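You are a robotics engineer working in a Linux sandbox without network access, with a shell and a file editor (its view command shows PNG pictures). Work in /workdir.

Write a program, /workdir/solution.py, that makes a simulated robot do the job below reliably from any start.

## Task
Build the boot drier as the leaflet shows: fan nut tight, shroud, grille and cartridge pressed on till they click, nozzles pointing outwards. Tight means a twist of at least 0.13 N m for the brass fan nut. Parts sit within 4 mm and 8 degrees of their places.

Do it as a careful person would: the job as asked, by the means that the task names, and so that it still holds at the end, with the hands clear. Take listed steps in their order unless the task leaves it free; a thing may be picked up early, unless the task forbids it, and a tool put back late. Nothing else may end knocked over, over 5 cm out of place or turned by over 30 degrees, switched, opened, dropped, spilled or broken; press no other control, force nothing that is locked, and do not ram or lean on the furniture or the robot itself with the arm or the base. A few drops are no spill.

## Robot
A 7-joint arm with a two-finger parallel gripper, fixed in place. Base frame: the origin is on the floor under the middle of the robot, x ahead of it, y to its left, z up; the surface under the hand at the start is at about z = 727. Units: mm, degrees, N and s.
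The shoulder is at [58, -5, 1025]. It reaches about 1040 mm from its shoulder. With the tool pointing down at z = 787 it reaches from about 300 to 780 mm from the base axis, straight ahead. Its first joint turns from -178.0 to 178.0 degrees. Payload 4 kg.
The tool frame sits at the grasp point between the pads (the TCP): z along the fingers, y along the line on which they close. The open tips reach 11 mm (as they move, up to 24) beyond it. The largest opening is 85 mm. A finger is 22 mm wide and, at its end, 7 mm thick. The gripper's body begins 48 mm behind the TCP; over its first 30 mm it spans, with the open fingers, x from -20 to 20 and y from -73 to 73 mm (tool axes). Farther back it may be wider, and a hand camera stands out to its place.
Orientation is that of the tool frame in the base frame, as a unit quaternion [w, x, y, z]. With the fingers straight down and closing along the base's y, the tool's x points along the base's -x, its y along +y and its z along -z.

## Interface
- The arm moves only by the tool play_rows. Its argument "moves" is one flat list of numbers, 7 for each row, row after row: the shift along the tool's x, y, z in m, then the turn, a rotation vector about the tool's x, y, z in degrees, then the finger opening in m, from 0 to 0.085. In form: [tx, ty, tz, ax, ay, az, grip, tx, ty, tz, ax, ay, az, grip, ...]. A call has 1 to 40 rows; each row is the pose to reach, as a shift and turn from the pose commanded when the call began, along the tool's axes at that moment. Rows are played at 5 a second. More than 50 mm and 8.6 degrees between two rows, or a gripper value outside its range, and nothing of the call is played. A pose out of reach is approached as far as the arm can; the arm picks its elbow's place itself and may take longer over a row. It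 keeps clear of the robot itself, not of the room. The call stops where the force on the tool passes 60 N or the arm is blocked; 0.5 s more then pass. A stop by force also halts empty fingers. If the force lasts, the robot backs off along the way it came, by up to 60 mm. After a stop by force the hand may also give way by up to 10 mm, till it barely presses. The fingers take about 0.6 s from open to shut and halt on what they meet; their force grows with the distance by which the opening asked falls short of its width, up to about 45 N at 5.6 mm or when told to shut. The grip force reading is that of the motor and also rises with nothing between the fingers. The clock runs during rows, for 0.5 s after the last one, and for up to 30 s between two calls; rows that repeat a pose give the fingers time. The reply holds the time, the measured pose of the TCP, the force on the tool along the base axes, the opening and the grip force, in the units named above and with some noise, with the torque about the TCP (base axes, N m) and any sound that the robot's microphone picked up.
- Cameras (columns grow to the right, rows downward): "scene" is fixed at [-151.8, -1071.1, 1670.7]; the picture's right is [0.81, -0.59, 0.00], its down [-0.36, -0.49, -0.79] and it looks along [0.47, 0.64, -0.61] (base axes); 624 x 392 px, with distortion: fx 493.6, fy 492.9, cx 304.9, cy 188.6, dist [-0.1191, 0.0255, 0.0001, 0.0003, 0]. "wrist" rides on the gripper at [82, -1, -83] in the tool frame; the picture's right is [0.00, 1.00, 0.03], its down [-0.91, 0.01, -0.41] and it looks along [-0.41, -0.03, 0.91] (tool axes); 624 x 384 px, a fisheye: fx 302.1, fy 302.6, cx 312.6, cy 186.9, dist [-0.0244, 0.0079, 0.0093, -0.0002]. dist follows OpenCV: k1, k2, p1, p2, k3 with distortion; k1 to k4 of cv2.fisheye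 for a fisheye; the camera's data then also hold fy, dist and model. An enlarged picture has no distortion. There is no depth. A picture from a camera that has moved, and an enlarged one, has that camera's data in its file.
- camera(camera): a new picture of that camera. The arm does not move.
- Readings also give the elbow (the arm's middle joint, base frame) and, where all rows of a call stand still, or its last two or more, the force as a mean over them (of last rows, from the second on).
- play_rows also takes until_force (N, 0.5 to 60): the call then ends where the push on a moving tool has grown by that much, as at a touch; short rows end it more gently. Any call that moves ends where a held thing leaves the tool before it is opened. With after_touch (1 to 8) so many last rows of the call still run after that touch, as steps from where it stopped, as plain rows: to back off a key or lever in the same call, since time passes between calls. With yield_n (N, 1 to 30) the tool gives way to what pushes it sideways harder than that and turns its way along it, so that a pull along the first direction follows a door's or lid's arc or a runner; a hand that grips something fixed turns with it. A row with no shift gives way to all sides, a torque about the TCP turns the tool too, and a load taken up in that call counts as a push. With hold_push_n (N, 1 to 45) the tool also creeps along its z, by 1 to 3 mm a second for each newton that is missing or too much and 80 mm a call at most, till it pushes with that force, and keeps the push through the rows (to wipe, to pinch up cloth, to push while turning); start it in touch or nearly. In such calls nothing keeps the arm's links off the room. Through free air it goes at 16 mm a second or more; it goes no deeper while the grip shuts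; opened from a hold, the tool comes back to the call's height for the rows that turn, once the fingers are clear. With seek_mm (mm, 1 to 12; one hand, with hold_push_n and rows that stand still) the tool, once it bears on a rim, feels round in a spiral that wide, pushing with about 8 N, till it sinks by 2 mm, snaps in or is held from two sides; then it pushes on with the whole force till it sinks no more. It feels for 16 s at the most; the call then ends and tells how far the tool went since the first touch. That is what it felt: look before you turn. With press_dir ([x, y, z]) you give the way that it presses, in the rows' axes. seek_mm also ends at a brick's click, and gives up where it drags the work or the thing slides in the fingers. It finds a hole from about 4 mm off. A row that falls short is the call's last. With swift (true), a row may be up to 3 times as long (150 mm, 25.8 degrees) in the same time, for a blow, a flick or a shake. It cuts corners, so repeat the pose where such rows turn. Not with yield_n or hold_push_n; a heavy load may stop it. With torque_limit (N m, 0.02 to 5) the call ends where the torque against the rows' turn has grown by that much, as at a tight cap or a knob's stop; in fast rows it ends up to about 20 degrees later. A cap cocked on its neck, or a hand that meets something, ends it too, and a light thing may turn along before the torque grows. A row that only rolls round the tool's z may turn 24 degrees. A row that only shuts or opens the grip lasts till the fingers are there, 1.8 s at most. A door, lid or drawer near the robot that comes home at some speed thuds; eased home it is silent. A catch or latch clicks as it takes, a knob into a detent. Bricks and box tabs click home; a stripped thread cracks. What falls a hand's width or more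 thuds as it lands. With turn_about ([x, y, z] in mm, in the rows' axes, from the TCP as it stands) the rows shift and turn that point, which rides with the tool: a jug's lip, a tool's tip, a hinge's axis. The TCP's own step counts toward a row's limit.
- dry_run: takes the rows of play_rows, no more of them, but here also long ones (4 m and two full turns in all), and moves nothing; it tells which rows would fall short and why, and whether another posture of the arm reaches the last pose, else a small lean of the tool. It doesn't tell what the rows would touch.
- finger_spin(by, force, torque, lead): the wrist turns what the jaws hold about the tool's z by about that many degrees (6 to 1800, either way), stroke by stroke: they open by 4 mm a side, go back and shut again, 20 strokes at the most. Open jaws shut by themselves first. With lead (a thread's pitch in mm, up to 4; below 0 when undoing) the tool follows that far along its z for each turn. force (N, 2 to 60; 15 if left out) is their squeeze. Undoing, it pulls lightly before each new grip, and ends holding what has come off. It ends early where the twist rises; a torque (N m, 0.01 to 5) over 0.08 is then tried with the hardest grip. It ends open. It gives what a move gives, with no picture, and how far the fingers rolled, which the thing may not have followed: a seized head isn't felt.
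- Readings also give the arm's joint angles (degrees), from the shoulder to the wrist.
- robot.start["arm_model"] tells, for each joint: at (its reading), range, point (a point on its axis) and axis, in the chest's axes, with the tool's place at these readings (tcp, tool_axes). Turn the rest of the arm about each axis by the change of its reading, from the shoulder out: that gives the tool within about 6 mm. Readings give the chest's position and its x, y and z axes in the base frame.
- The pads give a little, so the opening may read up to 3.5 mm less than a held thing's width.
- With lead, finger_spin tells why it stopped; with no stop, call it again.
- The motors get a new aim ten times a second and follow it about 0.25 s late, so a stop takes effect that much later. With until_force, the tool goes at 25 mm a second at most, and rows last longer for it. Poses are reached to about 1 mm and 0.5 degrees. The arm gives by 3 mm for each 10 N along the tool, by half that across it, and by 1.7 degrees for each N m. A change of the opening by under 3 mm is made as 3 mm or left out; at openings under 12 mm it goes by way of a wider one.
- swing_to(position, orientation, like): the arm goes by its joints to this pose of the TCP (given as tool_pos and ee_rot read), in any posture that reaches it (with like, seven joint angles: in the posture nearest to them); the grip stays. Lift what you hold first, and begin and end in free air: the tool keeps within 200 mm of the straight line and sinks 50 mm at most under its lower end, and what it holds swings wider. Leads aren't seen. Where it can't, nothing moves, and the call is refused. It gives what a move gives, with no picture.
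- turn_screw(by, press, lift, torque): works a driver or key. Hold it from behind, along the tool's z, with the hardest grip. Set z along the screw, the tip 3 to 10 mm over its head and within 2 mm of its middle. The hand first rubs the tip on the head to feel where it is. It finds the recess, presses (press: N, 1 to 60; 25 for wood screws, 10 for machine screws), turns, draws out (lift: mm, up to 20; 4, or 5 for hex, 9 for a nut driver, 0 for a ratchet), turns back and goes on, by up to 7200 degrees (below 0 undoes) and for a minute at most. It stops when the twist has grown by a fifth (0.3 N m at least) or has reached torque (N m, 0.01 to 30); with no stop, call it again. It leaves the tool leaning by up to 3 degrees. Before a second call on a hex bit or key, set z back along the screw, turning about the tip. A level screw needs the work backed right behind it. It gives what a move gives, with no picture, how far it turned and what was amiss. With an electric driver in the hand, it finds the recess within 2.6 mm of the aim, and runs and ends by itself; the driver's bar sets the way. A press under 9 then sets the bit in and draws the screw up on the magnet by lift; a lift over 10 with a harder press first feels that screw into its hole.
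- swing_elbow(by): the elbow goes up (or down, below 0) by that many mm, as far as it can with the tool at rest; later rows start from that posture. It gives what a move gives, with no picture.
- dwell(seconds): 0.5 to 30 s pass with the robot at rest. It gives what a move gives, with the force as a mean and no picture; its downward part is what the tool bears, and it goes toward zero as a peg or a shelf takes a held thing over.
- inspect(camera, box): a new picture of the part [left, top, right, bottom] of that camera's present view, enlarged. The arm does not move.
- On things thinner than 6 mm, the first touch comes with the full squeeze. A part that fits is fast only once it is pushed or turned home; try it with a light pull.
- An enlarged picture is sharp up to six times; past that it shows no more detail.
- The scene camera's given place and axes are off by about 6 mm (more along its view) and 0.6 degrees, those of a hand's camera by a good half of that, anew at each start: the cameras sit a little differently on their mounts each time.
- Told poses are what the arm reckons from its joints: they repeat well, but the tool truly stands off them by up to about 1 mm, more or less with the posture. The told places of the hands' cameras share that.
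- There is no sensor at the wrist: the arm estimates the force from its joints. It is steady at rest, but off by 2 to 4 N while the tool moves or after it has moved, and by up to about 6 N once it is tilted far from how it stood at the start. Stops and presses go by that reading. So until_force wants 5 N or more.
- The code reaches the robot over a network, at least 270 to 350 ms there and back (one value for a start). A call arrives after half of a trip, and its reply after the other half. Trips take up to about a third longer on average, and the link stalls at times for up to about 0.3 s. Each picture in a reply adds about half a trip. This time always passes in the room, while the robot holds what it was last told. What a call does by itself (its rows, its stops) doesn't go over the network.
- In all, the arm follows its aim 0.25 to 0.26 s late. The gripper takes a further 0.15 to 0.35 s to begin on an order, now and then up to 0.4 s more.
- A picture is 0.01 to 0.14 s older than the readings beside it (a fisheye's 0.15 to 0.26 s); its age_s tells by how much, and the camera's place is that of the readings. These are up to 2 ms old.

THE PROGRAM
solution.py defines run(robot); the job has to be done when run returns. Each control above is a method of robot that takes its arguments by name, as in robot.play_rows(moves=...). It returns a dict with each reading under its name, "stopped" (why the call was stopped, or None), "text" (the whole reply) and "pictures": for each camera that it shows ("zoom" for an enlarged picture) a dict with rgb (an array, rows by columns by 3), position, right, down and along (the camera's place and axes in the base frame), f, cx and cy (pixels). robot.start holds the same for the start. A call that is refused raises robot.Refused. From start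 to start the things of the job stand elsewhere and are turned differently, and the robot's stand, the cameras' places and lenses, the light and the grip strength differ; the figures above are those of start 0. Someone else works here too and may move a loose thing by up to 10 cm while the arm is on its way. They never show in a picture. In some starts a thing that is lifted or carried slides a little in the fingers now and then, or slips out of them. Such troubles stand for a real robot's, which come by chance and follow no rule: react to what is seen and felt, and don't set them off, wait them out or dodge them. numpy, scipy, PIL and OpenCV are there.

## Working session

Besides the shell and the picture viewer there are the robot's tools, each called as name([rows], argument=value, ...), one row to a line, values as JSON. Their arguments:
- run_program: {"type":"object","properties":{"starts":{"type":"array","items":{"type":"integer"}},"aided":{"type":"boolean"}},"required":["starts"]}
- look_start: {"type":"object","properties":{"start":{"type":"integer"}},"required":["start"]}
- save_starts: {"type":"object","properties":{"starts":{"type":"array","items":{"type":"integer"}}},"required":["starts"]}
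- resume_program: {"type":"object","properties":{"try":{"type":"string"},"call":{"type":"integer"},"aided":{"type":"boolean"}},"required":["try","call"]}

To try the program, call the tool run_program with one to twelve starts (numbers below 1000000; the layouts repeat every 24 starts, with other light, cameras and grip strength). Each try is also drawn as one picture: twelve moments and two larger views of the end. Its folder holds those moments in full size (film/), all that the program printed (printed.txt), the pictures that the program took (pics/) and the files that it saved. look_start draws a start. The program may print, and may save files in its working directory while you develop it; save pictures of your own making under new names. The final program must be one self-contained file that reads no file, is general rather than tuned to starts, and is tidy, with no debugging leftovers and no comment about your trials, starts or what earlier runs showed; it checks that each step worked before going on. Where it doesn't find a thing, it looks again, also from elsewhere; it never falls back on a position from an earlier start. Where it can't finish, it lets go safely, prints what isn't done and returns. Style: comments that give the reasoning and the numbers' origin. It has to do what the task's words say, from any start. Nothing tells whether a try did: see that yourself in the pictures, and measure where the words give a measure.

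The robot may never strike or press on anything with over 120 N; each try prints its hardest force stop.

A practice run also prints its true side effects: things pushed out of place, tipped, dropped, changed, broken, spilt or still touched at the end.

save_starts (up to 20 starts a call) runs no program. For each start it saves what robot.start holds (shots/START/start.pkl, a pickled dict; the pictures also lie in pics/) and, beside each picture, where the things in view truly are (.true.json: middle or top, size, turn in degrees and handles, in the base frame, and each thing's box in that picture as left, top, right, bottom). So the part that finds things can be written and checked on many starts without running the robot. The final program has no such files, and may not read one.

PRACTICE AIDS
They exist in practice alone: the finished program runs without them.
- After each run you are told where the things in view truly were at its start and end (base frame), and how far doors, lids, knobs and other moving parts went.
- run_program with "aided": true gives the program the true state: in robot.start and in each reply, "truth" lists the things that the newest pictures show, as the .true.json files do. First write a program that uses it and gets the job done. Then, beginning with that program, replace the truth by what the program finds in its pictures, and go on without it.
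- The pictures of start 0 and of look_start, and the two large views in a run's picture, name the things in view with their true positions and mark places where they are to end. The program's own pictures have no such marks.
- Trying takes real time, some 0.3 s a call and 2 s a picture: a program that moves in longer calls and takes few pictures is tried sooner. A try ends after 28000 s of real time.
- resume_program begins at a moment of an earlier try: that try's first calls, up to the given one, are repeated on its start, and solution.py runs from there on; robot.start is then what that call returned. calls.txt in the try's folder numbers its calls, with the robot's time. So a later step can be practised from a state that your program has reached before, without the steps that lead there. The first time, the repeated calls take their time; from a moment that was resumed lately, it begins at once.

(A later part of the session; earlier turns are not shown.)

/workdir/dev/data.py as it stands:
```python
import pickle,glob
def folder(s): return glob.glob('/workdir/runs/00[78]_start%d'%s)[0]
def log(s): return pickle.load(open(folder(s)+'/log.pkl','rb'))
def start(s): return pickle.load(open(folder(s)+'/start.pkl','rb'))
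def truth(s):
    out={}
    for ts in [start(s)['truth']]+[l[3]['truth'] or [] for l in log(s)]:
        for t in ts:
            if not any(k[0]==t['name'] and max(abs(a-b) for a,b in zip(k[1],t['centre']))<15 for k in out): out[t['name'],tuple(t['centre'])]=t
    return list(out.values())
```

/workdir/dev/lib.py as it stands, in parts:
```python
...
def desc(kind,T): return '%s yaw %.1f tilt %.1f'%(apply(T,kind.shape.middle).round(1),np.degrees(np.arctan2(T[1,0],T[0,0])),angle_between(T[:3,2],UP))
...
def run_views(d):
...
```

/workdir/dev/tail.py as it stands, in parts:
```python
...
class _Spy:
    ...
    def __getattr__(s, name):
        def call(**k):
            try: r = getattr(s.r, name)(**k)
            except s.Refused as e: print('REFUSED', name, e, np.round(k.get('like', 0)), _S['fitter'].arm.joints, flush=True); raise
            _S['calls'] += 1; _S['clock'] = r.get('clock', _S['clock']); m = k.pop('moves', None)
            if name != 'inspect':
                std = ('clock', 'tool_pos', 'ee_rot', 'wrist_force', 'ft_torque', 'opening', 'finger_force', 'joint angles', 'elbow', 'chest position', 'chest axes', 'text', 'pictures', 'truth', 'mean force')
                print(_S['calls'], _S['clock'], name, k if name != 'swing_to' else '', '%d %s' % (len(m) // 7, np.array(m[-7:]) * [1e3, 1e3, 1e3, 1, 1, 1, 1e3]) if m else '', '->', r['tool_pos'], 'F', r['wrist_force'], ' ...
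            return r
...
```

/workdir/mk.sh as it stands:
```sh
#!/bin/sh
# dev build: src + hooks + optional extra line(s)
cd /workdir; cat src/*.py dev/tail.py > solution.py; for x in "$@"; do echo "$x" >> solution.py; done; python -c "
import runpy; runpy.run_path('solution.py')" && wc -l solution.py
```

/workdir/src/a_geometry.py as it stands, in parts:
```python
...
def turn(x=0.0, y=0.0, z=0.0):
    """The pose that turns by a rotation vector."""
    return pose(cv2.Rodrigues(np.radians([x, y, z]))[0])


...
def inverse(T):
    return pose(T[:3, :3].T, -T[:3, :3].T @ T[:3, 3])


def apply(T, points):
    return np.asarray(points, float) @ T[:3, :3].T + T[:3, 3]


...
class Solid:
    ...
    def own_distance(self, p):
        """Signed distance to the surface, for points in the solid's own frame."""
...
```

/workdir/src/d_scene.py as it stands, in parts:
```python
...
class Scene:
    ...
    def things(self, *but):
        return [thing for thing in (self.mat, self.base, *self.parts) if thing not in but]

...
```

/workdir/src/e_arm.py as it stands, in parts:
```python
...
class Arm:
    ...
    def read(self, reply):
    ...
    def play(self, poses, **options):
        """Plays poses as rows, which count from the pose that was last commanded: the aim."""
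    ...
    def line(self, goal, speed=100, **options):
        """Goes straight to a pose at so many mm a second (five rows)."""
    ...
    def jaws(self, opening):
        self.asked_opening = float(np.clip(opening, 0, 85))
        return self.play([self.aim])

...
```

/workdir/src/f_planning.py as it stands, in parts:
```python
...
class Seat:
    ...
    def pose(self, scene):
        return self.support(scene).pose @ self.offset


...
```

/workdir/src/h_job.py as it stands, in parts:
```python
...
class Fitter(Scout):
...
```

```bash
cd /workdir && cat runs/015_start70/out.txt | cut -c1-150
```

```text
#78 144s/132 update 15 base 0.81 mat 0.58 shr 0.61 sho 0.51 sho 0.58 noz 0.62 noz 0.63 car 0.48 lon 0.64 lon 0.62 lon 0.63 MISSING []
#91 201s/158 update 3 base 0.81 mat 0.58 shr 0.61 sho 0.62 noz 0.62 noz 0.63 car 0.48 lon 0.62 MISSING []
#104 228s/172 update 3 base 0.81 mat 0.58 shr 0.61 sho 0.62 noz 0.62 car 0.60 lon 0.62 MISSING []
#104 228s/172 plan fan rotor 0.55 1.11 0.1 40 40
#111 249s/183 001_pick v29 0.65 [ 0.29  0.79 -0.05] 1.13
#119 274s/204 held 0.73 [ 0.02  0.07 -0.28] [0.37 0.17 0.  ]
#119 274s/204 002_seat v30 0.8 [-0.19 -0.37 -0.02] [-0.01 -0.   -0.04]
#123 278s/208 held 0.76 [-0.26  0.25 -0.19] [ 0.18 -0.02  0.  ]
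#123 278s/208 003_seat v31 0.84 [-0.05  0.37  0.  ] [-0.   -0.    0.01]
#125 284s/217 off [ 0.5  -0.04 -0.66] []
#129 290s/223 004_done v32 0.68 [ 0.2  -0.2  -1.83] [-0.    1.79 -0.05]
#129 290s/223 plan fan nut 0.55 2.22 0.09 42 42
#134 308s/233 005_pick v33 0.42 [-0.55  0.58  0.02] 0.35
#142 323s/250 held 0.59 [-0.18  0.   -0.54] [ 0.06 -1.86  0.  ]
#142 323s/250 006_seat v34 0.69 [ 0.28 -0.2   0.03] [-0.01 -0.    0.1 ]
#146 329s/257 held 0.61 [ 0.28  0.28 -0.05] [0.29 0.01 0.01]
#146 329s/257 007_seat v35 0.76 [0.33 0.48 0.02] [-0.   -0.    0.06]
#148 333s/262 off [-0.19  0.35  6.49] []
#152 338s/266 008_done v36 0.59 [0.3  0.14 5.69] [0.45 0.71 0.01]
#152 338s/267 plan shroud 0.55 0.19 0.09 80 80
#157 346s/271 009_pick v37 0.73 [-0.78  0.41 -0.13] 0.12
#165 363s/286 held 0.64 [-0.47  0.44  0.66] [-0.03 -0.38 -0.  ]
#165 363s/286 010_seat v38 0.75 [ 0.06 -1.05  0.02] [ 0.   -0.   -0.12]
#169 368s/291 held 0.62 [-0.13  0.09 -0.22] [-0.01 -0.01 -0.  ]
#169 368s/291 011_seat v39 0.7 [-0.27 -0.08  0.05] [ 0.01 -0.    0.  ]
#171 372s/295 off [ 0.42 -0.16 -0.42] ['snap']
#175 377s/300 012_done v40 0.65 [ 0.61 -0.13 -0.3 ] [ 0.03 -0.43  0.1 ]
#175 377s/304 plan filter 1.27 1.76 0.09 36 20
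#181 392s/312 013_pick v41 0.81 [ 0.21 -0.38 -0.05] 0.99
#189 407s/325 held 0.8 [-0.53  0.16  0.33] [ 0.44 -0.9   0.02]
#189 407s/325 014_seat v42 0.74 [0.04 0.43 0.05] [0.01 0.   0.  ]
#193 413s/330 held 0.79 [0.24 0.32 0.24] [0.43 0.06 0.02]
#193 413s/330 015_seat v43 0.78 [ 0.18 -0.35 -0.01] [ 0.  0. -0.]
#195 418s/336 off [-0.3  -0.02  3.6 ] []
#199 422s/340 016_done v44 0.74 [ 0.08 -0.37  2.63] [ 0.33 -1.58 -0.15]
#199 422s/342 plan cartridge 2.78 14.55 74.92 48 48
#204 434s/349 017_pick v45 0.86 [0.1  0.3  0.03] 0.42
#216 465s/376 held 0.71 [ 0.51  0.18 -0.29] [-0.03 -0.27 -0.1 ]
#216 465s/376 018_seat v46 0.79 [-0.06  0.2   0.03] [-0.01  0.   -0.04]
#220 471s/385 held 0.64 [-0.34 -0.08 -0.07] [ 0.01 -0.12  0.04]
#220 471s/385 019_seat v47 0.75 [-0.08  0.16  0.  ] [ 0.  0. -0.]
#222 474s/391 off [-0.21 -0.17  4.97] []
#224 482s/407 off [-1.08 -0.39 -0.16] ['snap']
#228 486s/412 020_done v48 0.82 [-0.09 -0.16  0.09] [ 0.35 -2.07  0.01]
#228 486s/412 plan grille 0.58 7.54 7.51 80 80
#236 509s/426 021_pick v49 0.86 [-0.48  0.27 -0.02] 0.17
#244 528s/445 held 0.78 [0.38 0.39 0.18] [-0.26 -0.07 -0.03]
#244 528s/445 022_seat v50 0.66 [-0.06 -0.03  0.  ] [0.   0.   0.04]
#248 534s/451 held 0.72 [ 0.12 -0.09 -0.02] [0.05 0.   0.01]
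#248 534s/451 023_seat v51 0.73 [-0.02 -0.06 -0.01] [ 0.    0.   -0.02]
#250 538s/456 off [-0.29 -0.3   0.68] []
#252 545s/473 off [ 0.18 -0.6  -2.81] ['snap']
#256 549s/477 024_done v52 0.78 [ 0.25 -0.25 -0.47] [-0.17 -0.16 -0.07]
#256 549s/477 plan drip dish 0.56 0.23 0.09 80 80
#261 560s/484 025_pick v53 0.83 [-0.65 -0.   -0.08] 0.09
#269 579s/500 held 0.8 [0.21 0.28 0.35] [ 0.17  0.   -0.14]
#269 579s/500 026_seat v54 0.61 [ 1.04  0.6  -0.01] [-0.    0.   -0.04]
#273 584s/504 held 0.82 [-0.24 -0.01 -0.15] [-0.06  0.03 -0.03]
#273 584s/504 027_seat v55 0.71 [ 0.14 -0.27  0.  ] [0.   0.   0.05]
#275 589s/508 off [-0.34  0.95 -0.27] []
#279 594s/513 028_done v56 0.77 [-0.18  0.43 -0.35] [ 0.05 -0.21 -0.01]
#279 594s/513 plan drip dish 0.55 0.9 0.1 80 80
#284 611s/522 029_pick v57 0.82 [-0.25 -0.43  0.01] 0.34
#294 643s/552 held 0.78 [-0.32  0.32  0.56] [ 0.71 -0.01 -0.06]
#294 643s/552 030_seat v58 0.7 [-0.75 -0.23 -0.02] [ 0.    0.   -0.12]
#298 648s/556 held 0.8 [ 0.1  -0.16 -0.28] [ 0.07  0.06 -0.05]
#298 648s/556 031_seat v59 0.77 [0.29 0.37 0.  ] [-0.    0.    0.11]
#300 653s/560 off [-0.1   0.53 -0.42] []
#304 658s/564 032_done v60 0.77 [-0.19  0.66 -0.41] [ 0.12 -0.2   0.12]
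#304 658s/565 plan drip dish 0.55 0.14 0.1 80 80
#310 680s/578 033_pick v61 0.82 [-0.03 -0.35 -0.1 ] 0.27
#318 705s/597 held 0.8 [0.01 0.29 0.53] [ 0.14 -0.09 -0.1 ]
#318 705s/597 034_seat v62 0.78 [ 0.42  0.23 -0.01] [ 0.   -0.    0.02]
#322 710s/602 held 0.83 [-0.21 -0.09  0.07] [-0.06 -0.17 -0.03]
#322 710s/602 035_seat v63 0.53 [-0.01  0.07 -0.02] [-0.01  0.   -0.07]
#324 716s/608 off [-0.36  0.69 -0.2 ] []
#328 721s/613 036_done v64 0.78 [-0.22  0.8  -0.53] [ 0.19 -0.21 -0.14]
#328 721s/613 plan drip dish 1.17 14.76 15.01 80 80
#333 729s/618 037_pick v65 0.82 [-0.34  0.8  -0.06] 0.35
#341 755s/643 held 0.83 [-0.12  0.57  0.24] [-0.94 -0.07 -0.4 ]
#341 755s/643 038_seat v66 0.73 [-1.07 -0.71 -0.02] [0.   0.   0.11]
#345 760s/647 held 0.83 [ 0.04 -0.38 -0.18] [-0.13 -0.03 -0.1 ]
#345 760s/647 039_seat v67 0.82 [0.18 0.15 0.01] [ 0.    0.   -0.03]
#347 766s/651 off [-0.09 -0.73 -0.17] []
#351 770s/655 040_done v68 0.79 [-0.23 -0.21 -0.06] [-0.29 -0.24  0.14]
#351 770s/655 plan long duct 0.6 7.52 7.4 54 54
#356 778s/659 041_pick v69 0.77 [ 0.16 -1.13 -0.05] 0.76
#364 797s/675 held 0.79 [-0.14 -0.55  0.72] [0.32 0.07 0.3 ]
#364 797s/676 042_seat v70 0.72 [ 1.17 -0.47  0.  ] [ 0.    0.   -0.12]
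#368 802s/680 held 0.8 [-0.05  0.26  0.13] [-0.05 -0.   -0.13]
#368 802s/680 043_seat v71 0.73 [ 0.13  0.01 -0.  ] [ 0.    0.   -0.02]
#370 806s/686 off [ 0.12 -0.21 -0.71] []
#374 811s/691 044_done v72 0.78 [ 0.84 -0.62 -0.55] [-0.12 -0.19 -0.44]
#374 811s/691 plan long duct 0.61 0.35 0.11 54 54
#379 823s/698 045_pick v73 0.75 [ 0.51  0.88 -0.08] 0.67
#387 839s/712 held 0.75 [-0.57 -0.9   0.75] [ 0.62  0.01 -0.08]
#387 839s/712 046_seat v74 0.77 [-0.46  0.35 -0.  ] [ 0.   -0.    0.12]
#391 844s/717 held 0.74 [ 0.26  0.08 -0.23] [-0.05 -0.06 -0.15]
#391 844s/717 047_seat v75 0.75 [-0.15  0.19 -0.01] [ 0.   -0.    0.02]
#393 849s/722 off [ 0.21  0.15 -0.51] []
#397 854s/727 048_done v76 0.77 [ 0.49  0.14 -0.3 ] [-0.13 -0.17 -0.28]
#397 854s/727 plan long duct 0.67 15.05 14.99 54 54
#402 867s/733 049_pick v77 0.67 [ 0.03 -0.41 -0.06] 1.37
#411 888s/754 held 0.68 [-0.28  0.56  0.81] [-0.24  0.05 -0.17]
#411 888s/754 050_seat v78 0.66 [ 0.77  0.1  -0.  ] [-0.  -0.  -0.1]
#415 892s/759 held 0.73 [ 0.19  0.24 -0.01] [-0.06 -0.02 -0.06]
#415 892s/759 051_seat v79 0.62 [ 0.29 -0.17 -0.01] [-0.   -0.   -0.04]
#417 897s/765 off [-0.43  0.17 -0.81] []
#421 902s/770 052_done v80 0.64 [ 0.02 -2.32 -0.92] [-1.3   0.03 -0.72]
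#421 902s/770 plan long duct 0.73 14.91 15.03 54 54
#425 912s/774 053_pick v81 0.69 [ 0.03  0.12 -0.05] 1.03
#433 930s/793 held 0.74 [0.9  1.21 0.56] [-0.48  0.25 -0.32]
#433 930s/793 054_seat v82 0.65 [-0.92  0.18 -0.01] [ 0.   -0.    0.06]
#437 935s/798 held 0.74 [-0.53  0.08 -0.25] [ 0.08 -0.14 -0.23]
#437 935s/798 055_seat v83 0.58 [ 0.12  0.28 -0.01] [ 0.   -0.   -0.07]
#439 940s/805 off [0.46 0.   2.9 ] []
#443 944s/809 056_done v84 0.68 [ 0.54 -2.87 -2.29] [-1.27 -0.58 -0.73]
#443 944s/809 plan short duct 0.64 7.32 7.37 54 54
#448 955s/815 057_pick v85 0.62 [-0.04 -0.01 -0.06] 0.94
#456 968s/829 held 0.7 [-0.12  0.62  0.38] [-0.36  0.2   0.06]
#456 968s/829 058_seat v86 0.72 [ 0.97 -1.67 -0.01] [ 0.32  0.89 -1.2 ]
#460 973s/833 held 0.65 [ 0.03  0.05 -0.52] [0.03 0.03 0.06]
#460 973s/833 059_seat v87 0.76 [-2.28  0.05  0.  ] [-0.15 -1.85  0.57]
#462 978s/841 off [-0.49 -0.2  -1.06] []
#466 983s/846 060_done v88 0.72 [ 0.62  0.24 -4.74] [-0.34 -1.78  0.05]
#466 983s/846 plan short duct 0.58 0.32 0.23 54 54
#471 992s/850 061_pick v89 0.68 [ 0.1  -0.12 -0.07] 0.28
#479 1006s/864 held 0.7 [0.14 0.33 0.35] [ 0.13  0.02 -0.2 ]
#479 1006s/864 062_seat v90 0.68 [ 1.29 -1.63 -0.01] [ 0.37  0.54 -0.77]
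#483 1012s/869 held 0.68 [-0.12  0.15  0.34] [-0.01  0.07 -0.25]
#483 1012s/869 063_seat v91 0.71 [-0.78 -0.08 -0.  ] [-0.06 -0.41 -0.03]
#485 1016s/876 off [-0.4   0.02 -2.08] []
#489 1021s/881 064_done v92 0.74 [ 2.19 -0.35 -5.28] [-0.61 -0.72 -1.21]
#489 1021s/882 plan nozzle 1.23 26.32 30.13 56 56
#494 1032s/889 065_pick v93 0.75 [ 0.44  0.22 -0.07] 0.32
#503 1056s/912 held 0.79 [ 0.37  0.03 -0.2 ] [-0.06  0.14 -0.12]
#503 1056s/912 066_seat v94 0.0 [0. 0. 0.] [ 0. -0.  0.]
#507 1061s/916 held 0.79 [-0.27  0.31  0.17] [-0.11 -0.02 -0.  ]
#507 1061s/916 067_seat v95 0.0 [0. 0. 0.] [ 0. -0.  0.]
#509 1066s/924 off [ 0.32 -0.1  -1.45] []
#513 1070s/929 068_done v96 0.82 [ 1.33 -2.15 -4.95] [ 0.35 -1.82  0.04]
TROUBLE nozzle no plan
TROUBLE nozzle no plan
TROUBLE nozzle no plan
#513 1070s/931 end
```

```bash
cd /workdir && grep -v " held \|_seat" runs/015_start48/out.txt | cut -c1-150; ls runs/015_start48 | grep -v "^d0\|state"
```

```text
#78 143s/142 update 15 base 0.75 mat 0.59 shr 0.64 sho 0.63 noz 0.54 car 0.48 nut 0.62 dri 0.64 lon 0.62 lon 0.60 fil 0.60 rot 0.58 MISSING ['nozzle']
#90 196s/172 update 3 base 0.75 mat 0.59 shr 0.64 sho 0.63 noz 0.52 car 0.52 nut 0.62 dri 0.64 lon 0.62 lon 0.60 fil 0.60 rot 0.58 noz 0.40 MISSING ['
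#103 233s/196 update 3 base 0.75 mat 0.59 shr 0.64 sho 0.63 car 0.55 nut 0.62 dri 0.64 lon 0.62 lon 0.60 fil 0.60 rot 0.58 noz 0.60 MISSING ['nozzle']
#103 233s/197 plan fan rotor 0.66 0.22 0.17 40 40
#110 258s/211 001_pick v29 0.88 [-0.46 -0.43  0.05] 0.06
#124 285s/240 off [0.06 0.04 0.06] []
#128 289s/244 004_done v32 0.71 [-0.34  0.46  0.11] [0.17 0.42 0.  ]
#128 289s/245 plan fan nut 0.65 1.39 0.17 42 42
#133 298s/250 005_pick v33 0.48 [-0.74 -1.19  0.01] 0.1
#147 323s/277 off [-0.94 -0.3   7.12] []
#151 327s/281 008_done v36 0.52 [-1.01  0.38  7.95] [ 0.05  0.75 -0.01]
#151 327s/281 plan shroud 0.55 0.41 0.15 80 80
#155 334s/285 009_pick v37 0.01 [-1.73 -0.25 -0.01] 0.04
TROUBLE shroud the shroud is not where it was seen
#155 334s/285 plan filter 0.7 1.43 0.15 36 36
#160 343s/290 010_pick v38 0.8 [ 0.53 -1.09 -0.15] 0.48
#175 370s/315 off [-0.08 -0.43  4.06] []
#179 375s/319 013_done v41 0.85 [ 0.34 -0.09  3.  ] [-0.01 -1.09 -0.17]
#179 375s/321 plan cartridge 5.32 20.94 74.89 48 48
#184 389s/328 014_pick v42 0.76 [-0.12 -0.79  0.79] 0.29
#203 437s/377 off [ 0.08  0.31 10.51] []
#205 457s/418 off [-0.82 -2.09 12.03] []
#207 464s/432 off [-0.85 -2.22 11.73] []
#211 469s/438 017_done v45 0.17 [-0.58 -2.08 -2.01] [ 1.88 -0.21 -0.03]
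#211 469s/438 plan grille 0.67 14.81 15.04 80 80
#219 489s/450 018_pick v46 0.85 [-0.79  0.64  0.12] 0.1
TROUBLE grille stopped in row 8: the force on the tool changed by as much as was asked; the commanded pose now lies on the row's line, as far along as
#221 494s/454 plan drip dish 0.55 0.13 0.08 80 80
#228 512s/484 019_pick v47 0.81 [-0.73 -0.98 -0.18] 0.23
#243 544s/515 off [-0.18  0.41 -0.14] []
#247 548s/519 022_done v50 0.8 [-0.47  0.82 -0.44] [ 0.24 -0.14  0.01]
#247 548s/523 plan drip dish 0.82 11.05 7.52 80 80
#253 568s/532 023_pick v51 0.83 [-0.7  -1.65  0.1 ] 0.36
#267 597s/557 off [ 0.07  0.67 -0.08] []
#271 601s/561 026_done v54 0.79 [-0.16  1.16 -0.1 ] [ 0.33 -0.07  0.3 ]
#271 601s/566 plan drip dish 0.83 7.95 7.5 80 80
#276 625s/577 027_pick v55 0.83 [ 1.49 -0.16  0.  ] 0.4
#290 652s/600 off [-0.21 -0.83 -0.52] []
#294 658s/605 030_done v58 0.81 [ 0.13 -0.41 -0.15] [-0.01 -0.03  0.1 ]
#294 658s/610 plan drip dish 3.22 0.68 0.07 80 80
#299 673s/617 031_pick v59 0.78 [ 0.8   0.01 -0.24] 0.41
TROUBLE drip dish the fingers did not get the drip dish
#302 679s/622 plan long duct 0.61 0.15 0.07 54 54
#307 698s/633 032_pick v60 0.79 [-0.16 -0.33 -0.07] 0.67
#321 731s/667 off [-0.01 -0.16  0.1 ] []
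#325 735s/672 035_done v63 0.79 [ 0.26 -0.09 -0.1 ] [ 0.16 -0.16  0.38]
#325 735s/672 plan long duct 0.55 0.19 0.07 54 54
#329 741s/675 036_pick v64 0.78 [ 1.04 -0.29 -0.05] 1.18
#343 776s/709 off [-0.04  0.36 -0.01] []
#347 780s/714 039_done v67 0.78 [-0.05  0.13 -0.04] [ 0.13 -0.11 -0.01]
#347 780s/714 plan long duct 0.55 0.46 0.06 54 54
#351 785s/717 040_pick v68 0.78 [-0.8   0.42 -0.05] 1.23
#365 818s/752 off [-0.21  0.07  0.04] []
#369 822s/756 043_done v71 0.81 [ 0.56  0.35 -0.45] [ 0.17 -0.13  0.52]
#369 822s/757 plan long duct 0.58 7.18 7.49 54 54
#374 832s/762 044_pick v72 0.81 [-0.36  0.15 -0.02] 1.03
#388 860s/789 off [-0.1  -0.33 -0.44] []
#392 865s/795 047_done v75 0.79 [-0.    0.44 -0.75] [ 0.33 -0.07  0.62]
#392 865s/796 plan short duct 0.6 0.31 0.06 54 54
#396 872s/800 048_pick v76 0.74 [ 0.16 -1.16 -0.04] 0.7
#410 903s/835 off [ 0.62  0.07 -0.75] []
#414 908s/842 051_done v79 0.73 [ 0.73  0.57 -0.56] [ 0.11 -0.12 -0.12]
TROUBLE short duct no plan
#414 908s/844 plan nozzle 0.7 4.14 7.49 56 56
#419 918s/850 052_pick v80 0.72 [ 1.93 -0.15  0.03] 0.25
#433 944s/878 off [-0.27  0.57 -0.2 ] []
#437 949s/885 055_done v83 0.79 [-1.15  0.42  0.41] [ 0.14 -1.29 -0.21]
TROUBLE nozzle no plan
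TROUBLE nozzle no plan
#437 949s/886 end
calls.txt
film
film.png
moves.txt
out.txt
pics
printed.txt
solution.py
views.pkl
```

```bash
cd /workdir && cat dev/show.py; cd runs/015_start48; python -c "
import cv2,numpy as np,glob
fs=[glob.glob('d%03d*'%i)[0] for i in (9,14,15,16,17,31)]
ims=[cv2.resize(cv2.imread(f),(470,470),interpolation=cv2.INTER_AREA) for f in fs]
cv2.imwrite('/workdir/m.png',np.vstack([np.hstack(ims[:3]),np.hstack(ims[3:])]))"; grep -n "015_seat\|016_seat" -B1 out.txt | cut -c1-120; awk '$1>=185 && $1<=210' moves.txt | cut -c1-260; awk '$1>=299 && $1<=303' moves.txt | cut -c1-260
```

```text
import pickle,sys,cv2,numpy as np
def montage(ims,nc,out,size=None):
    if size: ims=[cv2.resize(i,None,fx=size/max(i.shape[:2]),fy=size/max(i.shape[:2]),interpolation=cv2.INTER_AREA) for i in ims]
    h=max(i.shape[0] for i in ims); w=max(i.shape[1] for i in ims)
    W=np.zeros((h*((len(ims)+nc-1)//nc),w*nc,3),np.uint8)
    for k,i in enumerate(ims): W[h*(k//nc):h*(k//nc)+i.shape[0],w*(k%nc):w*(k%nc)+i.shape[1]]=i
    cv2.imwrite(out,W[...,::-1])
def lab(im,t):
    im=np.ascontiguousarray(im).copy(); cv2.putText(im,str(t),(5,28),0,1,(255,255,0),2); return im
33-#197 428s/362 held 0.79 [ 0.14 -0.21 -0.26] [-0.15  0.15 -0.55]
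34:#197 428s/362 015_seat v43 0.74 [-0.37  0.77  0.04] [ 0.02 -0.01 -0.05]
35-#201 433s/370 held 0.68 [-0.12 -0.09 -0.31] [-0.07 -0.04 -0.27]
36:#201 433s/370 016_seat v44 0.78 [-0.58 -0.16  0.06] [ 0.02 -0.02 -0.05]
185 390.6 play_rows {} 1 [ 1.05 -0.93 16.5  -0.05 -0.21 -0.2  48.  ] -> [416.7, -591.6, 811.3] F [0.7, 1.2, 0.3] T [-0.13, 0.11, -0.08] 48.1 q [-68.  65.  -0.  44. -22.  72. -38.] {}
186 393.0 play_rows {'until_force': 10} 8 [-0.   0.  38.5  0.   0.   0.  48. ] -> [429.0, -587.0, 774.5] F [0.3, 1.5, 0.1] T [-0.15, 0.04, -0.05] 48.1 q [-67.  68.  -0.  45. -22.  68. -38.] {}
187 395.0 play_rows {} 1 [0. 0. 0. 0. 0. 0. 0.] -> [428.8, -587.0, 774.8] F [0.3, 1.4, 0.1] T [-0.14, 0.06, -0.05] 25.5 q [-67.  68.  -0.  45. -22.  68. -38.] {}
188 396.9 play_rows {} 5 [-13.42 -14.23 -51.28  -0.01   0.15   0.03   0.  ] -> [429.4, -587.0, 830.0] F [1.2, 0.7, -1.2] T [0.01, 0.14, -0.12] 25.5 q [-67.  64.   0.  42. -22.  74. -40.] {}
189 406.6 swing_to   -> [376.6, -514.1, 1109.9] F [0.5, 0.5, -1.1] T [0.09, -0.03, -0.11] 25.5 q [-69.  43.   1.  36. -22. 101. -49.] {}
190 409.8 swing_to   -> [317.6, -712.2, 1113.1] F [0.9, 0.3, 0.7] T [0.31, 0.09, -0.05] 25.5 q [-67.  40.   2.  46.   5.  60. -49.] {}
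191 412.9 swing_to   -> [349.9, -805.7, 1231.7] F [1.7, 0.5, -0.8] T [-0.08, 0.01, -0.18] 25.5 q [-66.  37.   2.  57.  31.  18. -49.] {}
192 417.4 swing_to   -> [507.1, -715.3, 1295.4] F [2.2, -0.7, 0.2] T [0.1, -0.08, -0.12] 25.5 q [-65.  35.   0.  68.  62. -23. -52.] {}
193 420.8 swing_to   -> [594.0, -455.0, 1223.3] F [1.6, -0.1, -0.9] T [0.02, -0.14, 0.13] 25.5 q [-64.  32.  -0.  79.  90. -64. -53.] {}
194 423.9 swing_to   -> [454.1, -181.0, 1159.2] F [2.8, 0.0, -0.9] T [0.1, -0.14, 0.35] 25.5 q [ -63.   29.   -1.   89.  118. -105.  -54.] {}
195 426.4 swing_to   -> [537.9, -214.9, 878.8] F [1.3, -0.3, -1.3] T [0.15, -0.12, 0.33] 25.5 q [-56.  63.  -0.  83. 116. -89. -32.] {}
196 427.7 dwell {'seconds': 0.5}  -> [537.9, -215.0, 879.2] F [1.4, -0.5, -1.4] T [0.16, -0.13, 0.36] 25.5 q [-56.  63.  -0.  83. 116. -89. -32.] {}
198 429.3 play_rows {} 1 [-2.55 -0.26  1.51  0.1   0.02  0.56  0.  ] -> [538.1, -213.2, 875.5] F [2.7, 0.4, -1.4] T [0.11, -0.16, 0.41] 25.5 q [-56.  63.  -0.  83. 116. -89. -32.] {}
199 431.8 play_rows {'until_force': 10} 8 [-36.7    0.37   9.84  -0.     0.    -0.     0.  ] -> [538.3, -213.6, 837.7] F [0.3, -0.5, -1.5] T [0.2, -0.3, 0.28] 25.5 q [-56.  68.   0.  81. 116. -88. -30.] {}
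200 433.1 dwell {'seconds': 0.5}  -> [538.3, -213.6, 838.1] F [0.4, -0.4, -1.4] T [0.19, -0.28, 0.29] 25.5 q [-56.  67.   0.  81. 116. -88. -30.] {}
202 434.8 play_rows {} 1 [-1.91 -0.14  0.34  0.02  0.07  0.28  0.  ] -> [537.8, -214.0, 837.4] F [1.2, -0.2, 2.4] T [-0.12, -0.01, 0.3] 25.5 q [-56.  68.   0.  81. 116. -88. -30.] {}
203 436.7 play_rows {'until_force': 8} 8 [-16.42   0.25   4.39  -0.     0.    -0.     0.  ] -> [538.1, -213.4, 835.2] F [1.4, 0.5, 1.4] T [-0.01, -0.09, 0.21] 25.5 q [-56.  67.   1.  81. 116. -87. -30.] {'stopped': 'stopped in row 5: FORCE'}
204 454.0 play_rows {'hold_push_n': 10, 'press_dir': [-0.9599, 0.0118, 0.28], 'seek_mm': 3} 5 [0. 0. 0. 0. 0. 0. 0.] -> [537.9, -211.8, 835.0] F [1.5, 0.5, 6.6] T [-0.48, 0.31, 0.26] 25.5 q [-55.  68.   1.  80. 116. -89. -30.] {'the tool went since the first t
205 457.4 play_rows {'hold_push_n': 1, 'press_dir': [-0.9599, 0.0118, 0.28]} 12 [0. 0. 0. 0. 0. 0. 0.] -> [537.1, -212.1, 836.4] F [0.3, 0.8, 0.3] T [0.04, -0.15, 0.06] 25.5 q [-55.  68.   1.  79. 117. -90. -31.] {}
206 461.3 play_rows {'hold_push_n': 45, 'press_dir': [-0.964, 0.0138, 0.2657]} 15 [0. 0. 0. 0. 0. 0. 0.] -> [538.7, -213.3, 830.0] F [-7.1, 0.9, 45.9] T [-1.26, 1.26, 0.46] 25.5 q [-54.  68.   2.  79. 117. -89. -30.] {}
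207 464.5 play_rows {'hold_push_n': 1, 'press_dir': [-0.964, 0.0138, 0.2657]} 12 [0. 0. 0. 0. 0. 0. 0.] -> [537.0, -212.0, 836.1] F [1.9, 0.4, 1.6] T [-0.07, -0.02, 0.17] 25.5 q [-55.  68.   1.  79. 117. -90. -31.] {}
208 466.2 play_rows {} 1 [ 0.  0.  0.  0.  0.  0. 48.] -> [537.0, -212.0, 836.4] F [1.8, 0.7, 1.1] T [-0.01, -0.05, 0.14] 48.1 q [-55.  68.   1.  79. 117. -90. -30.] {}
209 467.9 play_rows {} 4 [ 53.42  -0.17 -14.3    0.01  -0.02  -0.18  48.  ] -> [537.1, -211.9, 891.4] F [1.5, 0.4, -0.5] T [0.03, -0.06, 0.14] 48.1 q [-55.  62.   1.  81. 117. -92. -34.] {}
210 469.2 dwell {'seconds': 0.5}  -> [537.2, -211.9, 891.0] F [1.5, 0.3, -0.5] T [0.03, -0.05, 0.15] 48.1 q [-55.  62.   1.  81. 117. -92. -34.] {}
300 674.2 play_rows {} 1 [-1.12  0.1  16.74  0.07  0.26 -0.3  80.  ] -> [516.1, 14.5, 810.6] F [-0.1, 0.2, 0.1] T [0.05, 0.01, -0.05] 80.3 q [   2.   37.    0.  102.   -0.   41. -137.] {}
301 676.7 play_rows {'until_force': 10} 8 [ 0.   0.  38.5  0.   0.   0.  80. ] -> [515.9, 14.6, 772.2] F [1.0, 0.5, 1.6] T [0.08, 0.13, -0.02] 80.3 q [   2.   42.    1.  103.   -1.   36. -137.] {}
302 679.1 play_rows {} 1 [0. 0. 0. 0. 0. 0. 0.] -> [516.4, 15.1, 772.0] F [0.1, 2.2, -0.2] T [-0.24, -0.01, -0.07] 9.1 q [   2.   42.    0.  103.   -1.   36. -137.] {}
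303 681.4 play_rows {} 1 [ 0.  0.  0.  0.  0.  0. 54.] -> [516.4, 15.1, 772.0] F [0.1, 2.2, -0.2] T [-0.24, -0.03, -0.07] 54.9 q [   2.   42.    0.  103.   -1.   36. -137.] {}
```

View /workdir/m.png

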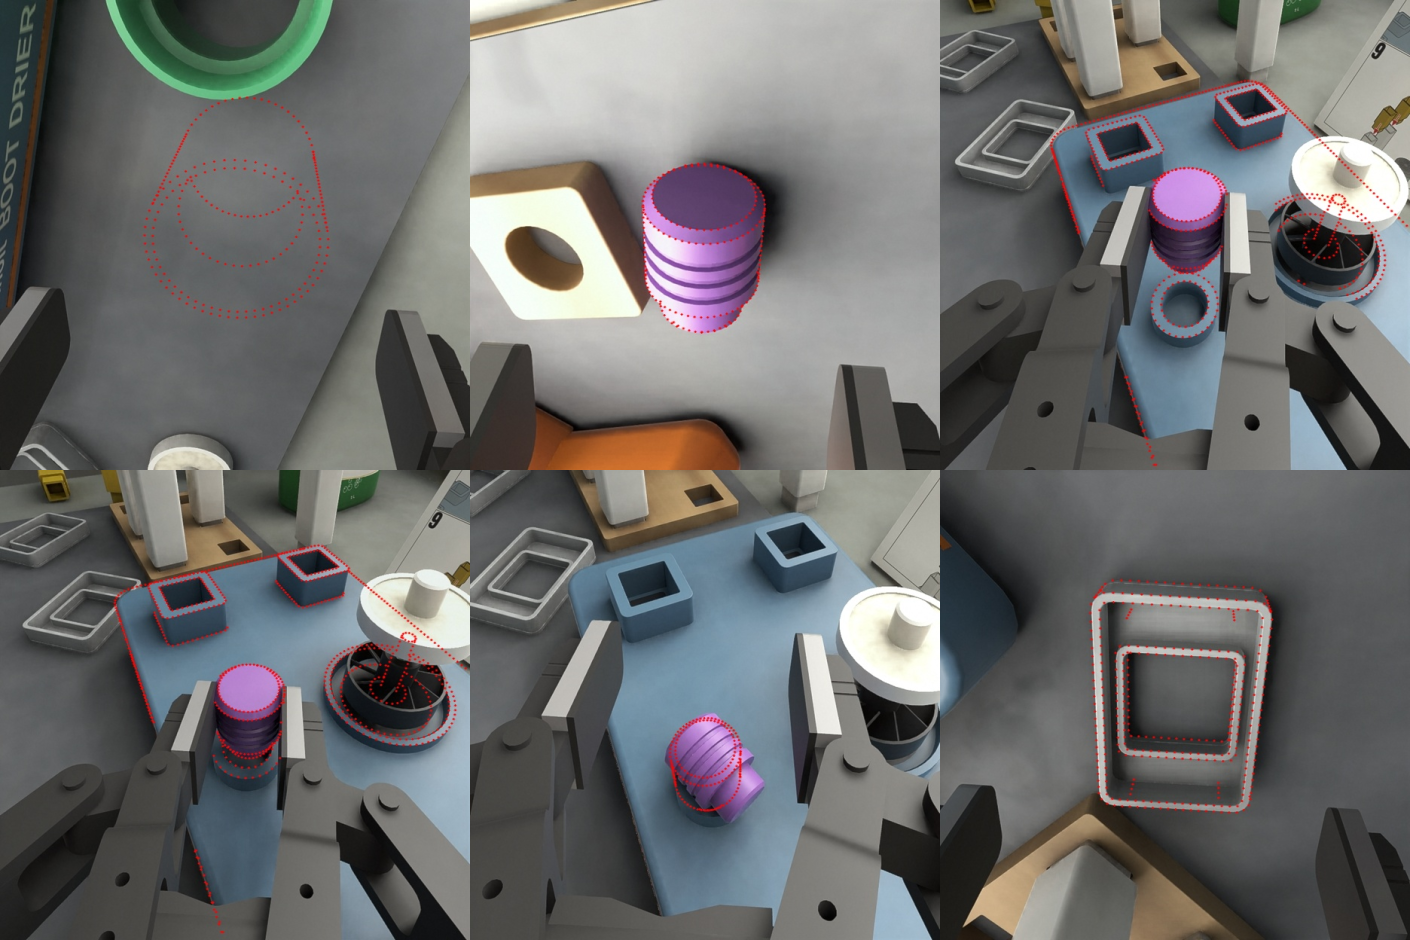

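```bash
cd /workdir; awk '$1==204' runs/015_start48/moves.txt | cut -c200-; awk '$1>=219 && $1<=226' runs/015_start70/moves.txt | cut -c1-260; cat > dev/q.py <<'E'
from lib import *
for d,i in (('015_start48',44),('015_start70',47)):
    vs=run_views(d); v=vs[i]; T=v.z['tool']; sc=Scene(*v.things[:2]); sc.parts=v.things[2:]; load=v.things[v.z['load'][0]]
    print('tool z',T[:3,2],'tool x',T[:3,0],'base',desc(BASE,sc.base.pose),'level',sc.level)
    print('tool in base',(inverse(sc.base.pose)@T).round(2))
    H=hand(26)
    for t in sc.things(load):
        dd=[s.own_distance(apply(s.into@inverse(T),t.skin)).min() for s in H.shape.solids]
        if min(dd)<40: print(t.kind.name,np.round(dd),t.middle)
E
cd dev; OMP_NUM_THREADS=1 python q.py
```

```text
.   1.  80. 116. -89. -30.] {'the tool went since the first touch': '[-0.6, 1.9, -0.6]'}
219 470.7 dwell {'seconds': 0.5}  -> [601.6, 53.8, 837.5] F [-1.3, 0.2, 1.0] T [0.14, 0.26, -0.01] 26.0 q [ 38.  61.   2. 120. -70. -74.  -1.] {}
221 472.3 play_rows {} 1 [-1.68 -0.02  0.38 -0.01  0.12 -0.04  0.  ] -> [601.6, 53.9, 835.8] F [-1.2, 0.0, 0.9] T [0.17, 0.28, 0.05] 26.0 q [ 38.  61.   2. 120. -70. -74.  -1.] {}
222 474.4 play_rows {'until_force': 8} 8 [-16.46   0.02   4.26  -0.     0.     0.     0.  ] -> [601.9, 54.2, 828.8] F [-0.8, -0.2, 0.8] T [0.24, 0.17, 0.05] 26.0 q [ 38.  62.   2. 119. -70. -74.  -2.] {'stopped': 'stopped in row 7: FORCE'}
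223 478.3 play_rows {'hold_push_n': 45, 'press_dir': [-0.9681, 0.0012, 0.2506]} 15 [ 0.  0.  0. -0.  0.  0.  0.] -> [602.4, 54.3, 822.3] F [-13.3, 0.5, 44.5] T [-0.27, 0.11, -0.03] 26.0 q [ 39.  65.   3. 118. -71. -76.  -4.] {'heard': 'snap'}
224 481.5 play_rows {'hold_push_n': 1, 'press_dir': [-0.9681, 0.0012, 0.2506]} 12 [ 0.  0.  0. -0.  0.  0.  0.] -> [602.8, 53.9, 823.7] F [2.8, -1.4, 1.0] T [0.09, -0.03, 0.21] 26.0 q [ 39.  63.   3. 119. -70. -74.  -3.] {}
225 483.2 play_rows {} 1 [ 0.  0.  0.  0.  0.  0. 48.] -> [601.8, 54.2, 823.4] F [-1.1, -1.8, 0.5] T [0.2, 0.21, 0.23] 48.0 q [ 39.  63.   3. 119. -70. -74.  -3.] {}
226 484.8 play_rows {} 4 [ 52.69   0.25 -14.74  -0.11  -0.41  -0.03  48.  ] -> [600.8, 54.0, 878.7] F [-0.8, -1.0, 0.0] T [0.22, 0.04, 0.04] 48.0 q [ 39.  54.   3. 121. -72. -71.   4.] {}
tool z [ 0.55  0.79 -0.26] tool x [0.16 0.21 0.97] base [ 601.8 -199.7  787.8] yaw -95.0 tilt 0.1 level 739.7071997058154
tool in base [[ -0.22   0.5   -0.84  19.43]
 [  0.14   0.87   0.48 -62.15]
 [  0.97  -0.01  -0.26  98.15]
 [  0.     0.     0.     1.  ]]
base [ 19.  16.  38.  94.  15. 107.  83.  95.  17.  20.  17.  20.  22.  21.  30.  40.] [ 601.82 -199.69  787.83]
shroud [ 42.  33.  53. 117.  47. 119.  96. 104.  88.  89.  61.  53.  73.  95.  45.  31.] [ 427.17 -218.23  774.24]
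filter [ 88. 107. 140. 224. 132. 128. 142. 170.  35.  34.  63.  70.  59.  59.  85.  99.] [ 629.82 -202.08  851.79]
tool z [ 0.81 -0.53 -0.25] tool x [ 0.21 -0.14  0.97] base [667.2  41.8 789.8] yaw -93.5 tilt 0.1 level 741.6757838670597
tool in base [[  0.13   0.87   0.48  -7.95]
 [  0.22  -0.5    0.84 -66.32]
 [  0.97  -0.    -0.25  95.61]
 [  0.     0.     0.     1.  ]]
base [ 37.  45.  74. 143.  55. 118. 107. 123.  15.  18.  15.  18.  28.  38.  28.  28.] [667.23  41.78 789.78]
shroud [ 99. 121. 154. 239. 145. 132. 151. 184.  51.  59.  34.  38.  81.  94.  67.  72.] [695.24  40.06 828.99]
filter [104. 127. 160. 245. 149. 141. 157. 191.  54.  62.  37.  42.  85.  98.  71.  76.] [695.28  40.06 853.74]
```

View /workdir/runs/015_start48/film.png

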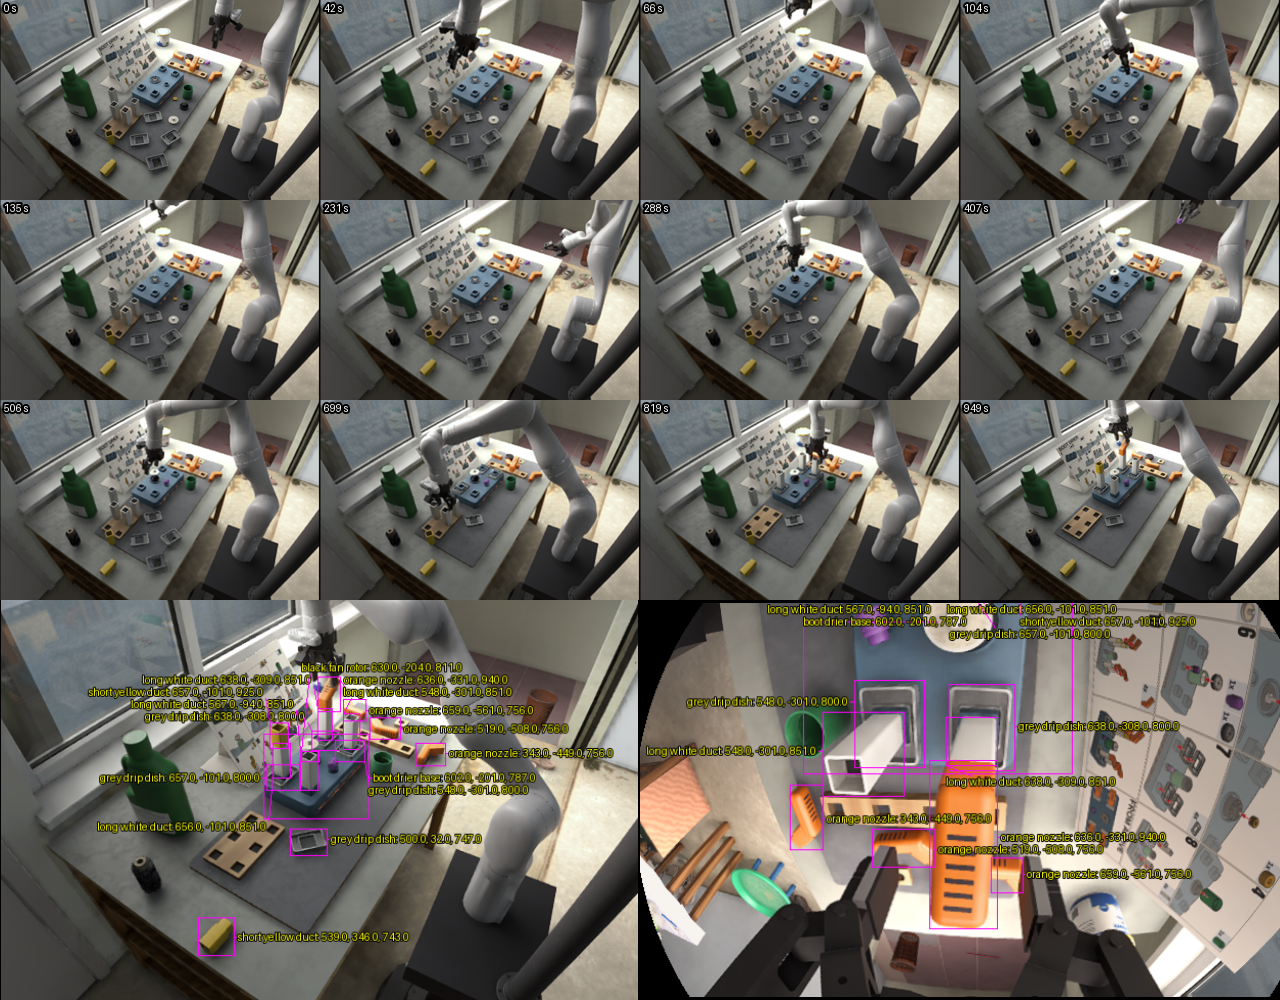

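```bash
cd /workdir
cat > /tmp/exp.py <<'E'
def _run(robot):
    robot.start = dict(robot.start, pictures=robot.camera(camera='wrist')['pictures'])
    f = Fitter(robot); arm = f.arm
    def show(tag, r): print(tag, r['clock'], 'z %.1f' % arm.pose[2, 3], arm.pose[:2, 3], 'j7 %.1f' % arm.joints[6], 'open', arm.opening, 'T', r['ft_torque'][2], 'F', r['wrist_force'], r['stopped'], r.get('heard'), {k: v for k, v in r.items() if 'roll' in k or 'spin' in k}, flush=True)
    show('start', robot.start)
    show('open', arm.jaws(30))
    for by in (100, 150, 300):
        r = arm.read(robot.finger_spin(by=by, force=15, lead=1, torque=0.2)); show('spin%d' % by, r)
    print(r['text'])
    for _ in range(3):
        r = arm.read(robot.finger_spin(by=1800, force=15, lead=1, torque=0.2)); show('spin', r)
        if r['stopped']: break
    print(r['text'])
    arm.aim = arm.pose
    arm.line(arm.pose @ turn(z=-60)); 
    for step in (1, 2, 2, 3, 3, 5, 5, 8, 8, 8, 8, 8):
        arm.jaws(0); r0 = robot.dwell(seconds=1); j0 = r0['joint angles'][6]
        r = arm.play([arm.aim @ turn(z=step * k / 4) for k in range(1, 5)]); r1 = robot.dwell(seconds=1)
        arm.jaws(30); r2 = robot.dwell(seconds=1)
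        print(step, 'open', r0['opening'], 'T', r0['ft_torque'][2], r1['ft_torque'][2], r2['ft_torque'][2], 'j7', j0, r1['joint angles'][6], r2['joint angles'][6], arm.sounds, flush=True)
        if arm.sounds: break
E
./mk.sh; cat /tmp/exp.py >> solution.py; sed -n 147,150p runs/015_start70/calls.txt | cut -c1-150
```

```text
1667 solution.py
147 330.9 s play_rows
148 333.2 s play_rows
149 334.6 s play_rows
150 336.4 s play_rows
```

resume_program(try="015_start70", call=148)

```text
start 70: the program ran to its end; ended at 334 s after 1 calls; force stops 0; side effects: bd nut is still touched; picture: runs/016_start70/film.png
truly, at the start (base frame, mm): boot drier base middle [667.0, 42.0, 790.0], turned -94.0 degrees; grey drip dish middle [501.0, 456.0, 750.0], turned -150.0 degrees; long white duct middle [676.0, 256.0, 800.0], turned -149.0 degrees; short yellow duct middle [570.0, 382.0, 778.0], turned 151.0 degrees; orange nozzle middle [810.0, -232.0, 755.0], turned 78.0 degrees; grey drip dish middle [551.0, 266.0, 750.0], turned -92.0 degrees; long white duct middle [693.0, 371.0, 800.0], turned 94.0 degrees; short yellow duct middle [618.0, 435.0, 778.0], turned 94.0 degrees; orange nozzle middle [663.0, -217.0, 792.0], turned -86.0 degrees; grey drip dish middle [405.0, 376.0, 750.0], turned -64.0 degrees; long white duct middle [629.0, 296.0, 800.0], turned 94.0 degrees; orange nozzle middle [610.0, -312.0, 759.0], turned -171.0 degrees; grey drip dish middle [445.0, 281.0, 750.0], turned 105.0 degrees; long white duct middle [644.0, 490.0, 800.0], turned -164.0 degrees; orange nozzle middle [458.0, -329.0, 759.0], turned 44.0 degrees; black fan rotor middle [464.0, 185.0, 755.0], turned -136.0 degrees
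truly, at the end (base frame, mm): boot drier base middle [667.0, 42.0, 790.0], turned -94.0 degrees; long white duct middle [676.0, 256.0, 800.0], turned -149.0 degrees; short yellow duct middle [570.0, 382.0, 778.0], turned 151.0 degrees; orange nozzle middle [810.0, -232.0, 755.0], turned 78.0 degrees; grey drip dish middle [551.0, 266.0, 750.0], turned -92.0 degrees; long white duct middle [693.0, 371.0, 800.0], turned 94.0 degrees; orange nozzle middle [663.0, -218.0, 792.0], turned -86.0 degrees; long white duct middle [629.0, 296.0, 800.0], turned 94.0 degrees; orange nozzle middle [610.0, -312.0, 759.0], turned -171.0 degrees; grey drip dish middle [445.0, 281.0, 750.0], turned 105.0 degrees; orange nozzle middle [458.0, -329.0, 759.0], turned 44.0 degrees; black fan rotor middle [695.0, 40.0, 814.0], turned -40.0 degrees; white air filter middle [452.0, -187.0, 754.0], turned 63.0 degrees; brass fan nut middle [695.0, 40.0, 839.0], turned -80.0 degrees; green fan shroud middle [511.0, -20.0, 776.0], turned -4.0 degrees; black grille middle [722.0, -305.0, 753.0], turned 135.0 degrees
```

```bash
cd /workdir; cat runs/016_start70/out.txt | tail -20
```

```text
CRASH Traceback (most recent call last):
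  File "solution.py", line 1665, in run
    try: _run(_Spy(robot))
         ~~~~^^^^^^^^^^^^^
  File "solution.py", line 1669, in _run
    robot.start = dict(robot.start, pictures=robot.camera(camera='wrist')['pictures'])
                                             ~~~~~~~~~~~~^^^^^^^^^^^^^^^^
  File "solution.py", line 1645, in call
    print(_S['calls'], _S['clock'], name, k if name != 'swing_to' else '', '%d %s' % (len(m) // 7, np.array(m[-7:]) * [1e3, 1e3, 1e3, 1, 1, 1, 1e3]) if m else '', '->', r['tool_pos'], 'F', r['wrist_force'], 'T', r['ft_torque'], r['opening'], 'q', np.round(r['joint angles']), {a: str(b).replace('the force on the tool changed by as much as was asked; the commanded pose now lies on the row\'s line, as far along as the tool got', 'FORCE') for a, b in r.items() if a not in std and b and not a.startswith(('joints allow', 'stopped in'))}, file=s.f, flush=True)
                                                                                                                                                                         ~^^^^^^^^^^^^
KeyError: 'tool_pos'

#1 0s/178 end
```

```bash
cd /workdir; sed -i "s/if name != 'inspect':/if name not in ('inspect', 'camera'):/" dev/tail.py; ./mk.sh; cat /tmp/exp.py >> solution.py
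```

```text
1667 solution.py
```

resume_program(try="015_start70", call=148)

```text
start 70: the program ran to its end; ended at 656 s after 81 calls; force stops 0; side effects: the hand isn't clear of bd nut; picture: runs/017_start70/film.png
truly, at the start (base frame, mm): boot drier base middle [667.0, 42.0, 790.0], turned -94.0 degrees; grey drip dish middle [501.0, 456.0, 750.0], turned -150.0 degrees; long white duct middle [676.0, 256.0, 800.0], turned -149.0 degrees; short yellow duct middle [570.0, 382.0, 778.0], turned 151.0 degrees; orange nozzle middle [810.0, -232.0, 755.0], turned 78.0 degrees; grey drip dish middle [551.0, 266.0, 750.0], turned -92.0 degrees; long white duct middle [693.0, 371.0, 800.0], turned 94.0 degrees; short yellow duct middle [618.0, 435.0, 778.0], turned 94.0 degrees; orange nozzle middle [663.0, -217.0, 792.0], turned -86.0 degrees; grey drip dish middle [405.0, 376.0, 750.0], turned -64.0 degrees; long white duct middle [629.0, 296.0, 800.0], turned 94.0 degrees; orange nozzle middle [610.0, -312.0, 759.0], turned -171.0 degrees; grey drip dish middle [445.0, 281.0, 750.0], turned 105.0 degrees; long white duct middle [644.0, 490.0, 800.0], turned -164.0 degrees; orange nozzle middle [458.0, -329.0, 759.0], turned 44.0 degrees; black fan rotor middle [464.0, 185.0, 755.0], turned -136.0 degrees
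truly, at the end (base frame, mm): boot drier base middle [667.0, 42.0, 790.0], turned -94.0 degrees; long white duct middle [676.0, 256.0, 800.0], turned -149.0 degrees; short yellow duct middle [570.0, 382.0, 778.0], turned 151.0 degrees; orange nozzle middle [810.0, -232.0, 755.0], turned 78.0 degrees; grey drip dish middle [551.0, 266.0, 750.0], turned -92.0 degrees; long white duct middle [693.0, 371.0, 800.0], turned 94.0 degrees; short yellow duct middle [618.0, 435.0, 778.0], turned 94.0 degrees; orange nozzle middle [663.0, -218.0, 792.0], turned -86.0 degrees; grey drip dish middle [405.0, 376.0, 750.0], turned -64.0 degrees; long white duct middle [629.0, 296.0, 800.0], turned 94.0 degrees; orange nozzle middle [610.0, -312.0, 759.0], turned -171.0 degrees; grey drip dish middle [445.0, 281.0, 750.0], turned 105.0 degrees; long white duct middle [644.0, 490.0, 800.0], turned -164.0 degrees; orange nozzle middle [458.0, -329.0, 759.0], turned 44.0 degrees; black fan rotor middle [695.0, 41.0, 814.0], turned -41.0 degrees; white air filter middle [452.0, -187.0, 754.0], turned 63.0 degrees
```

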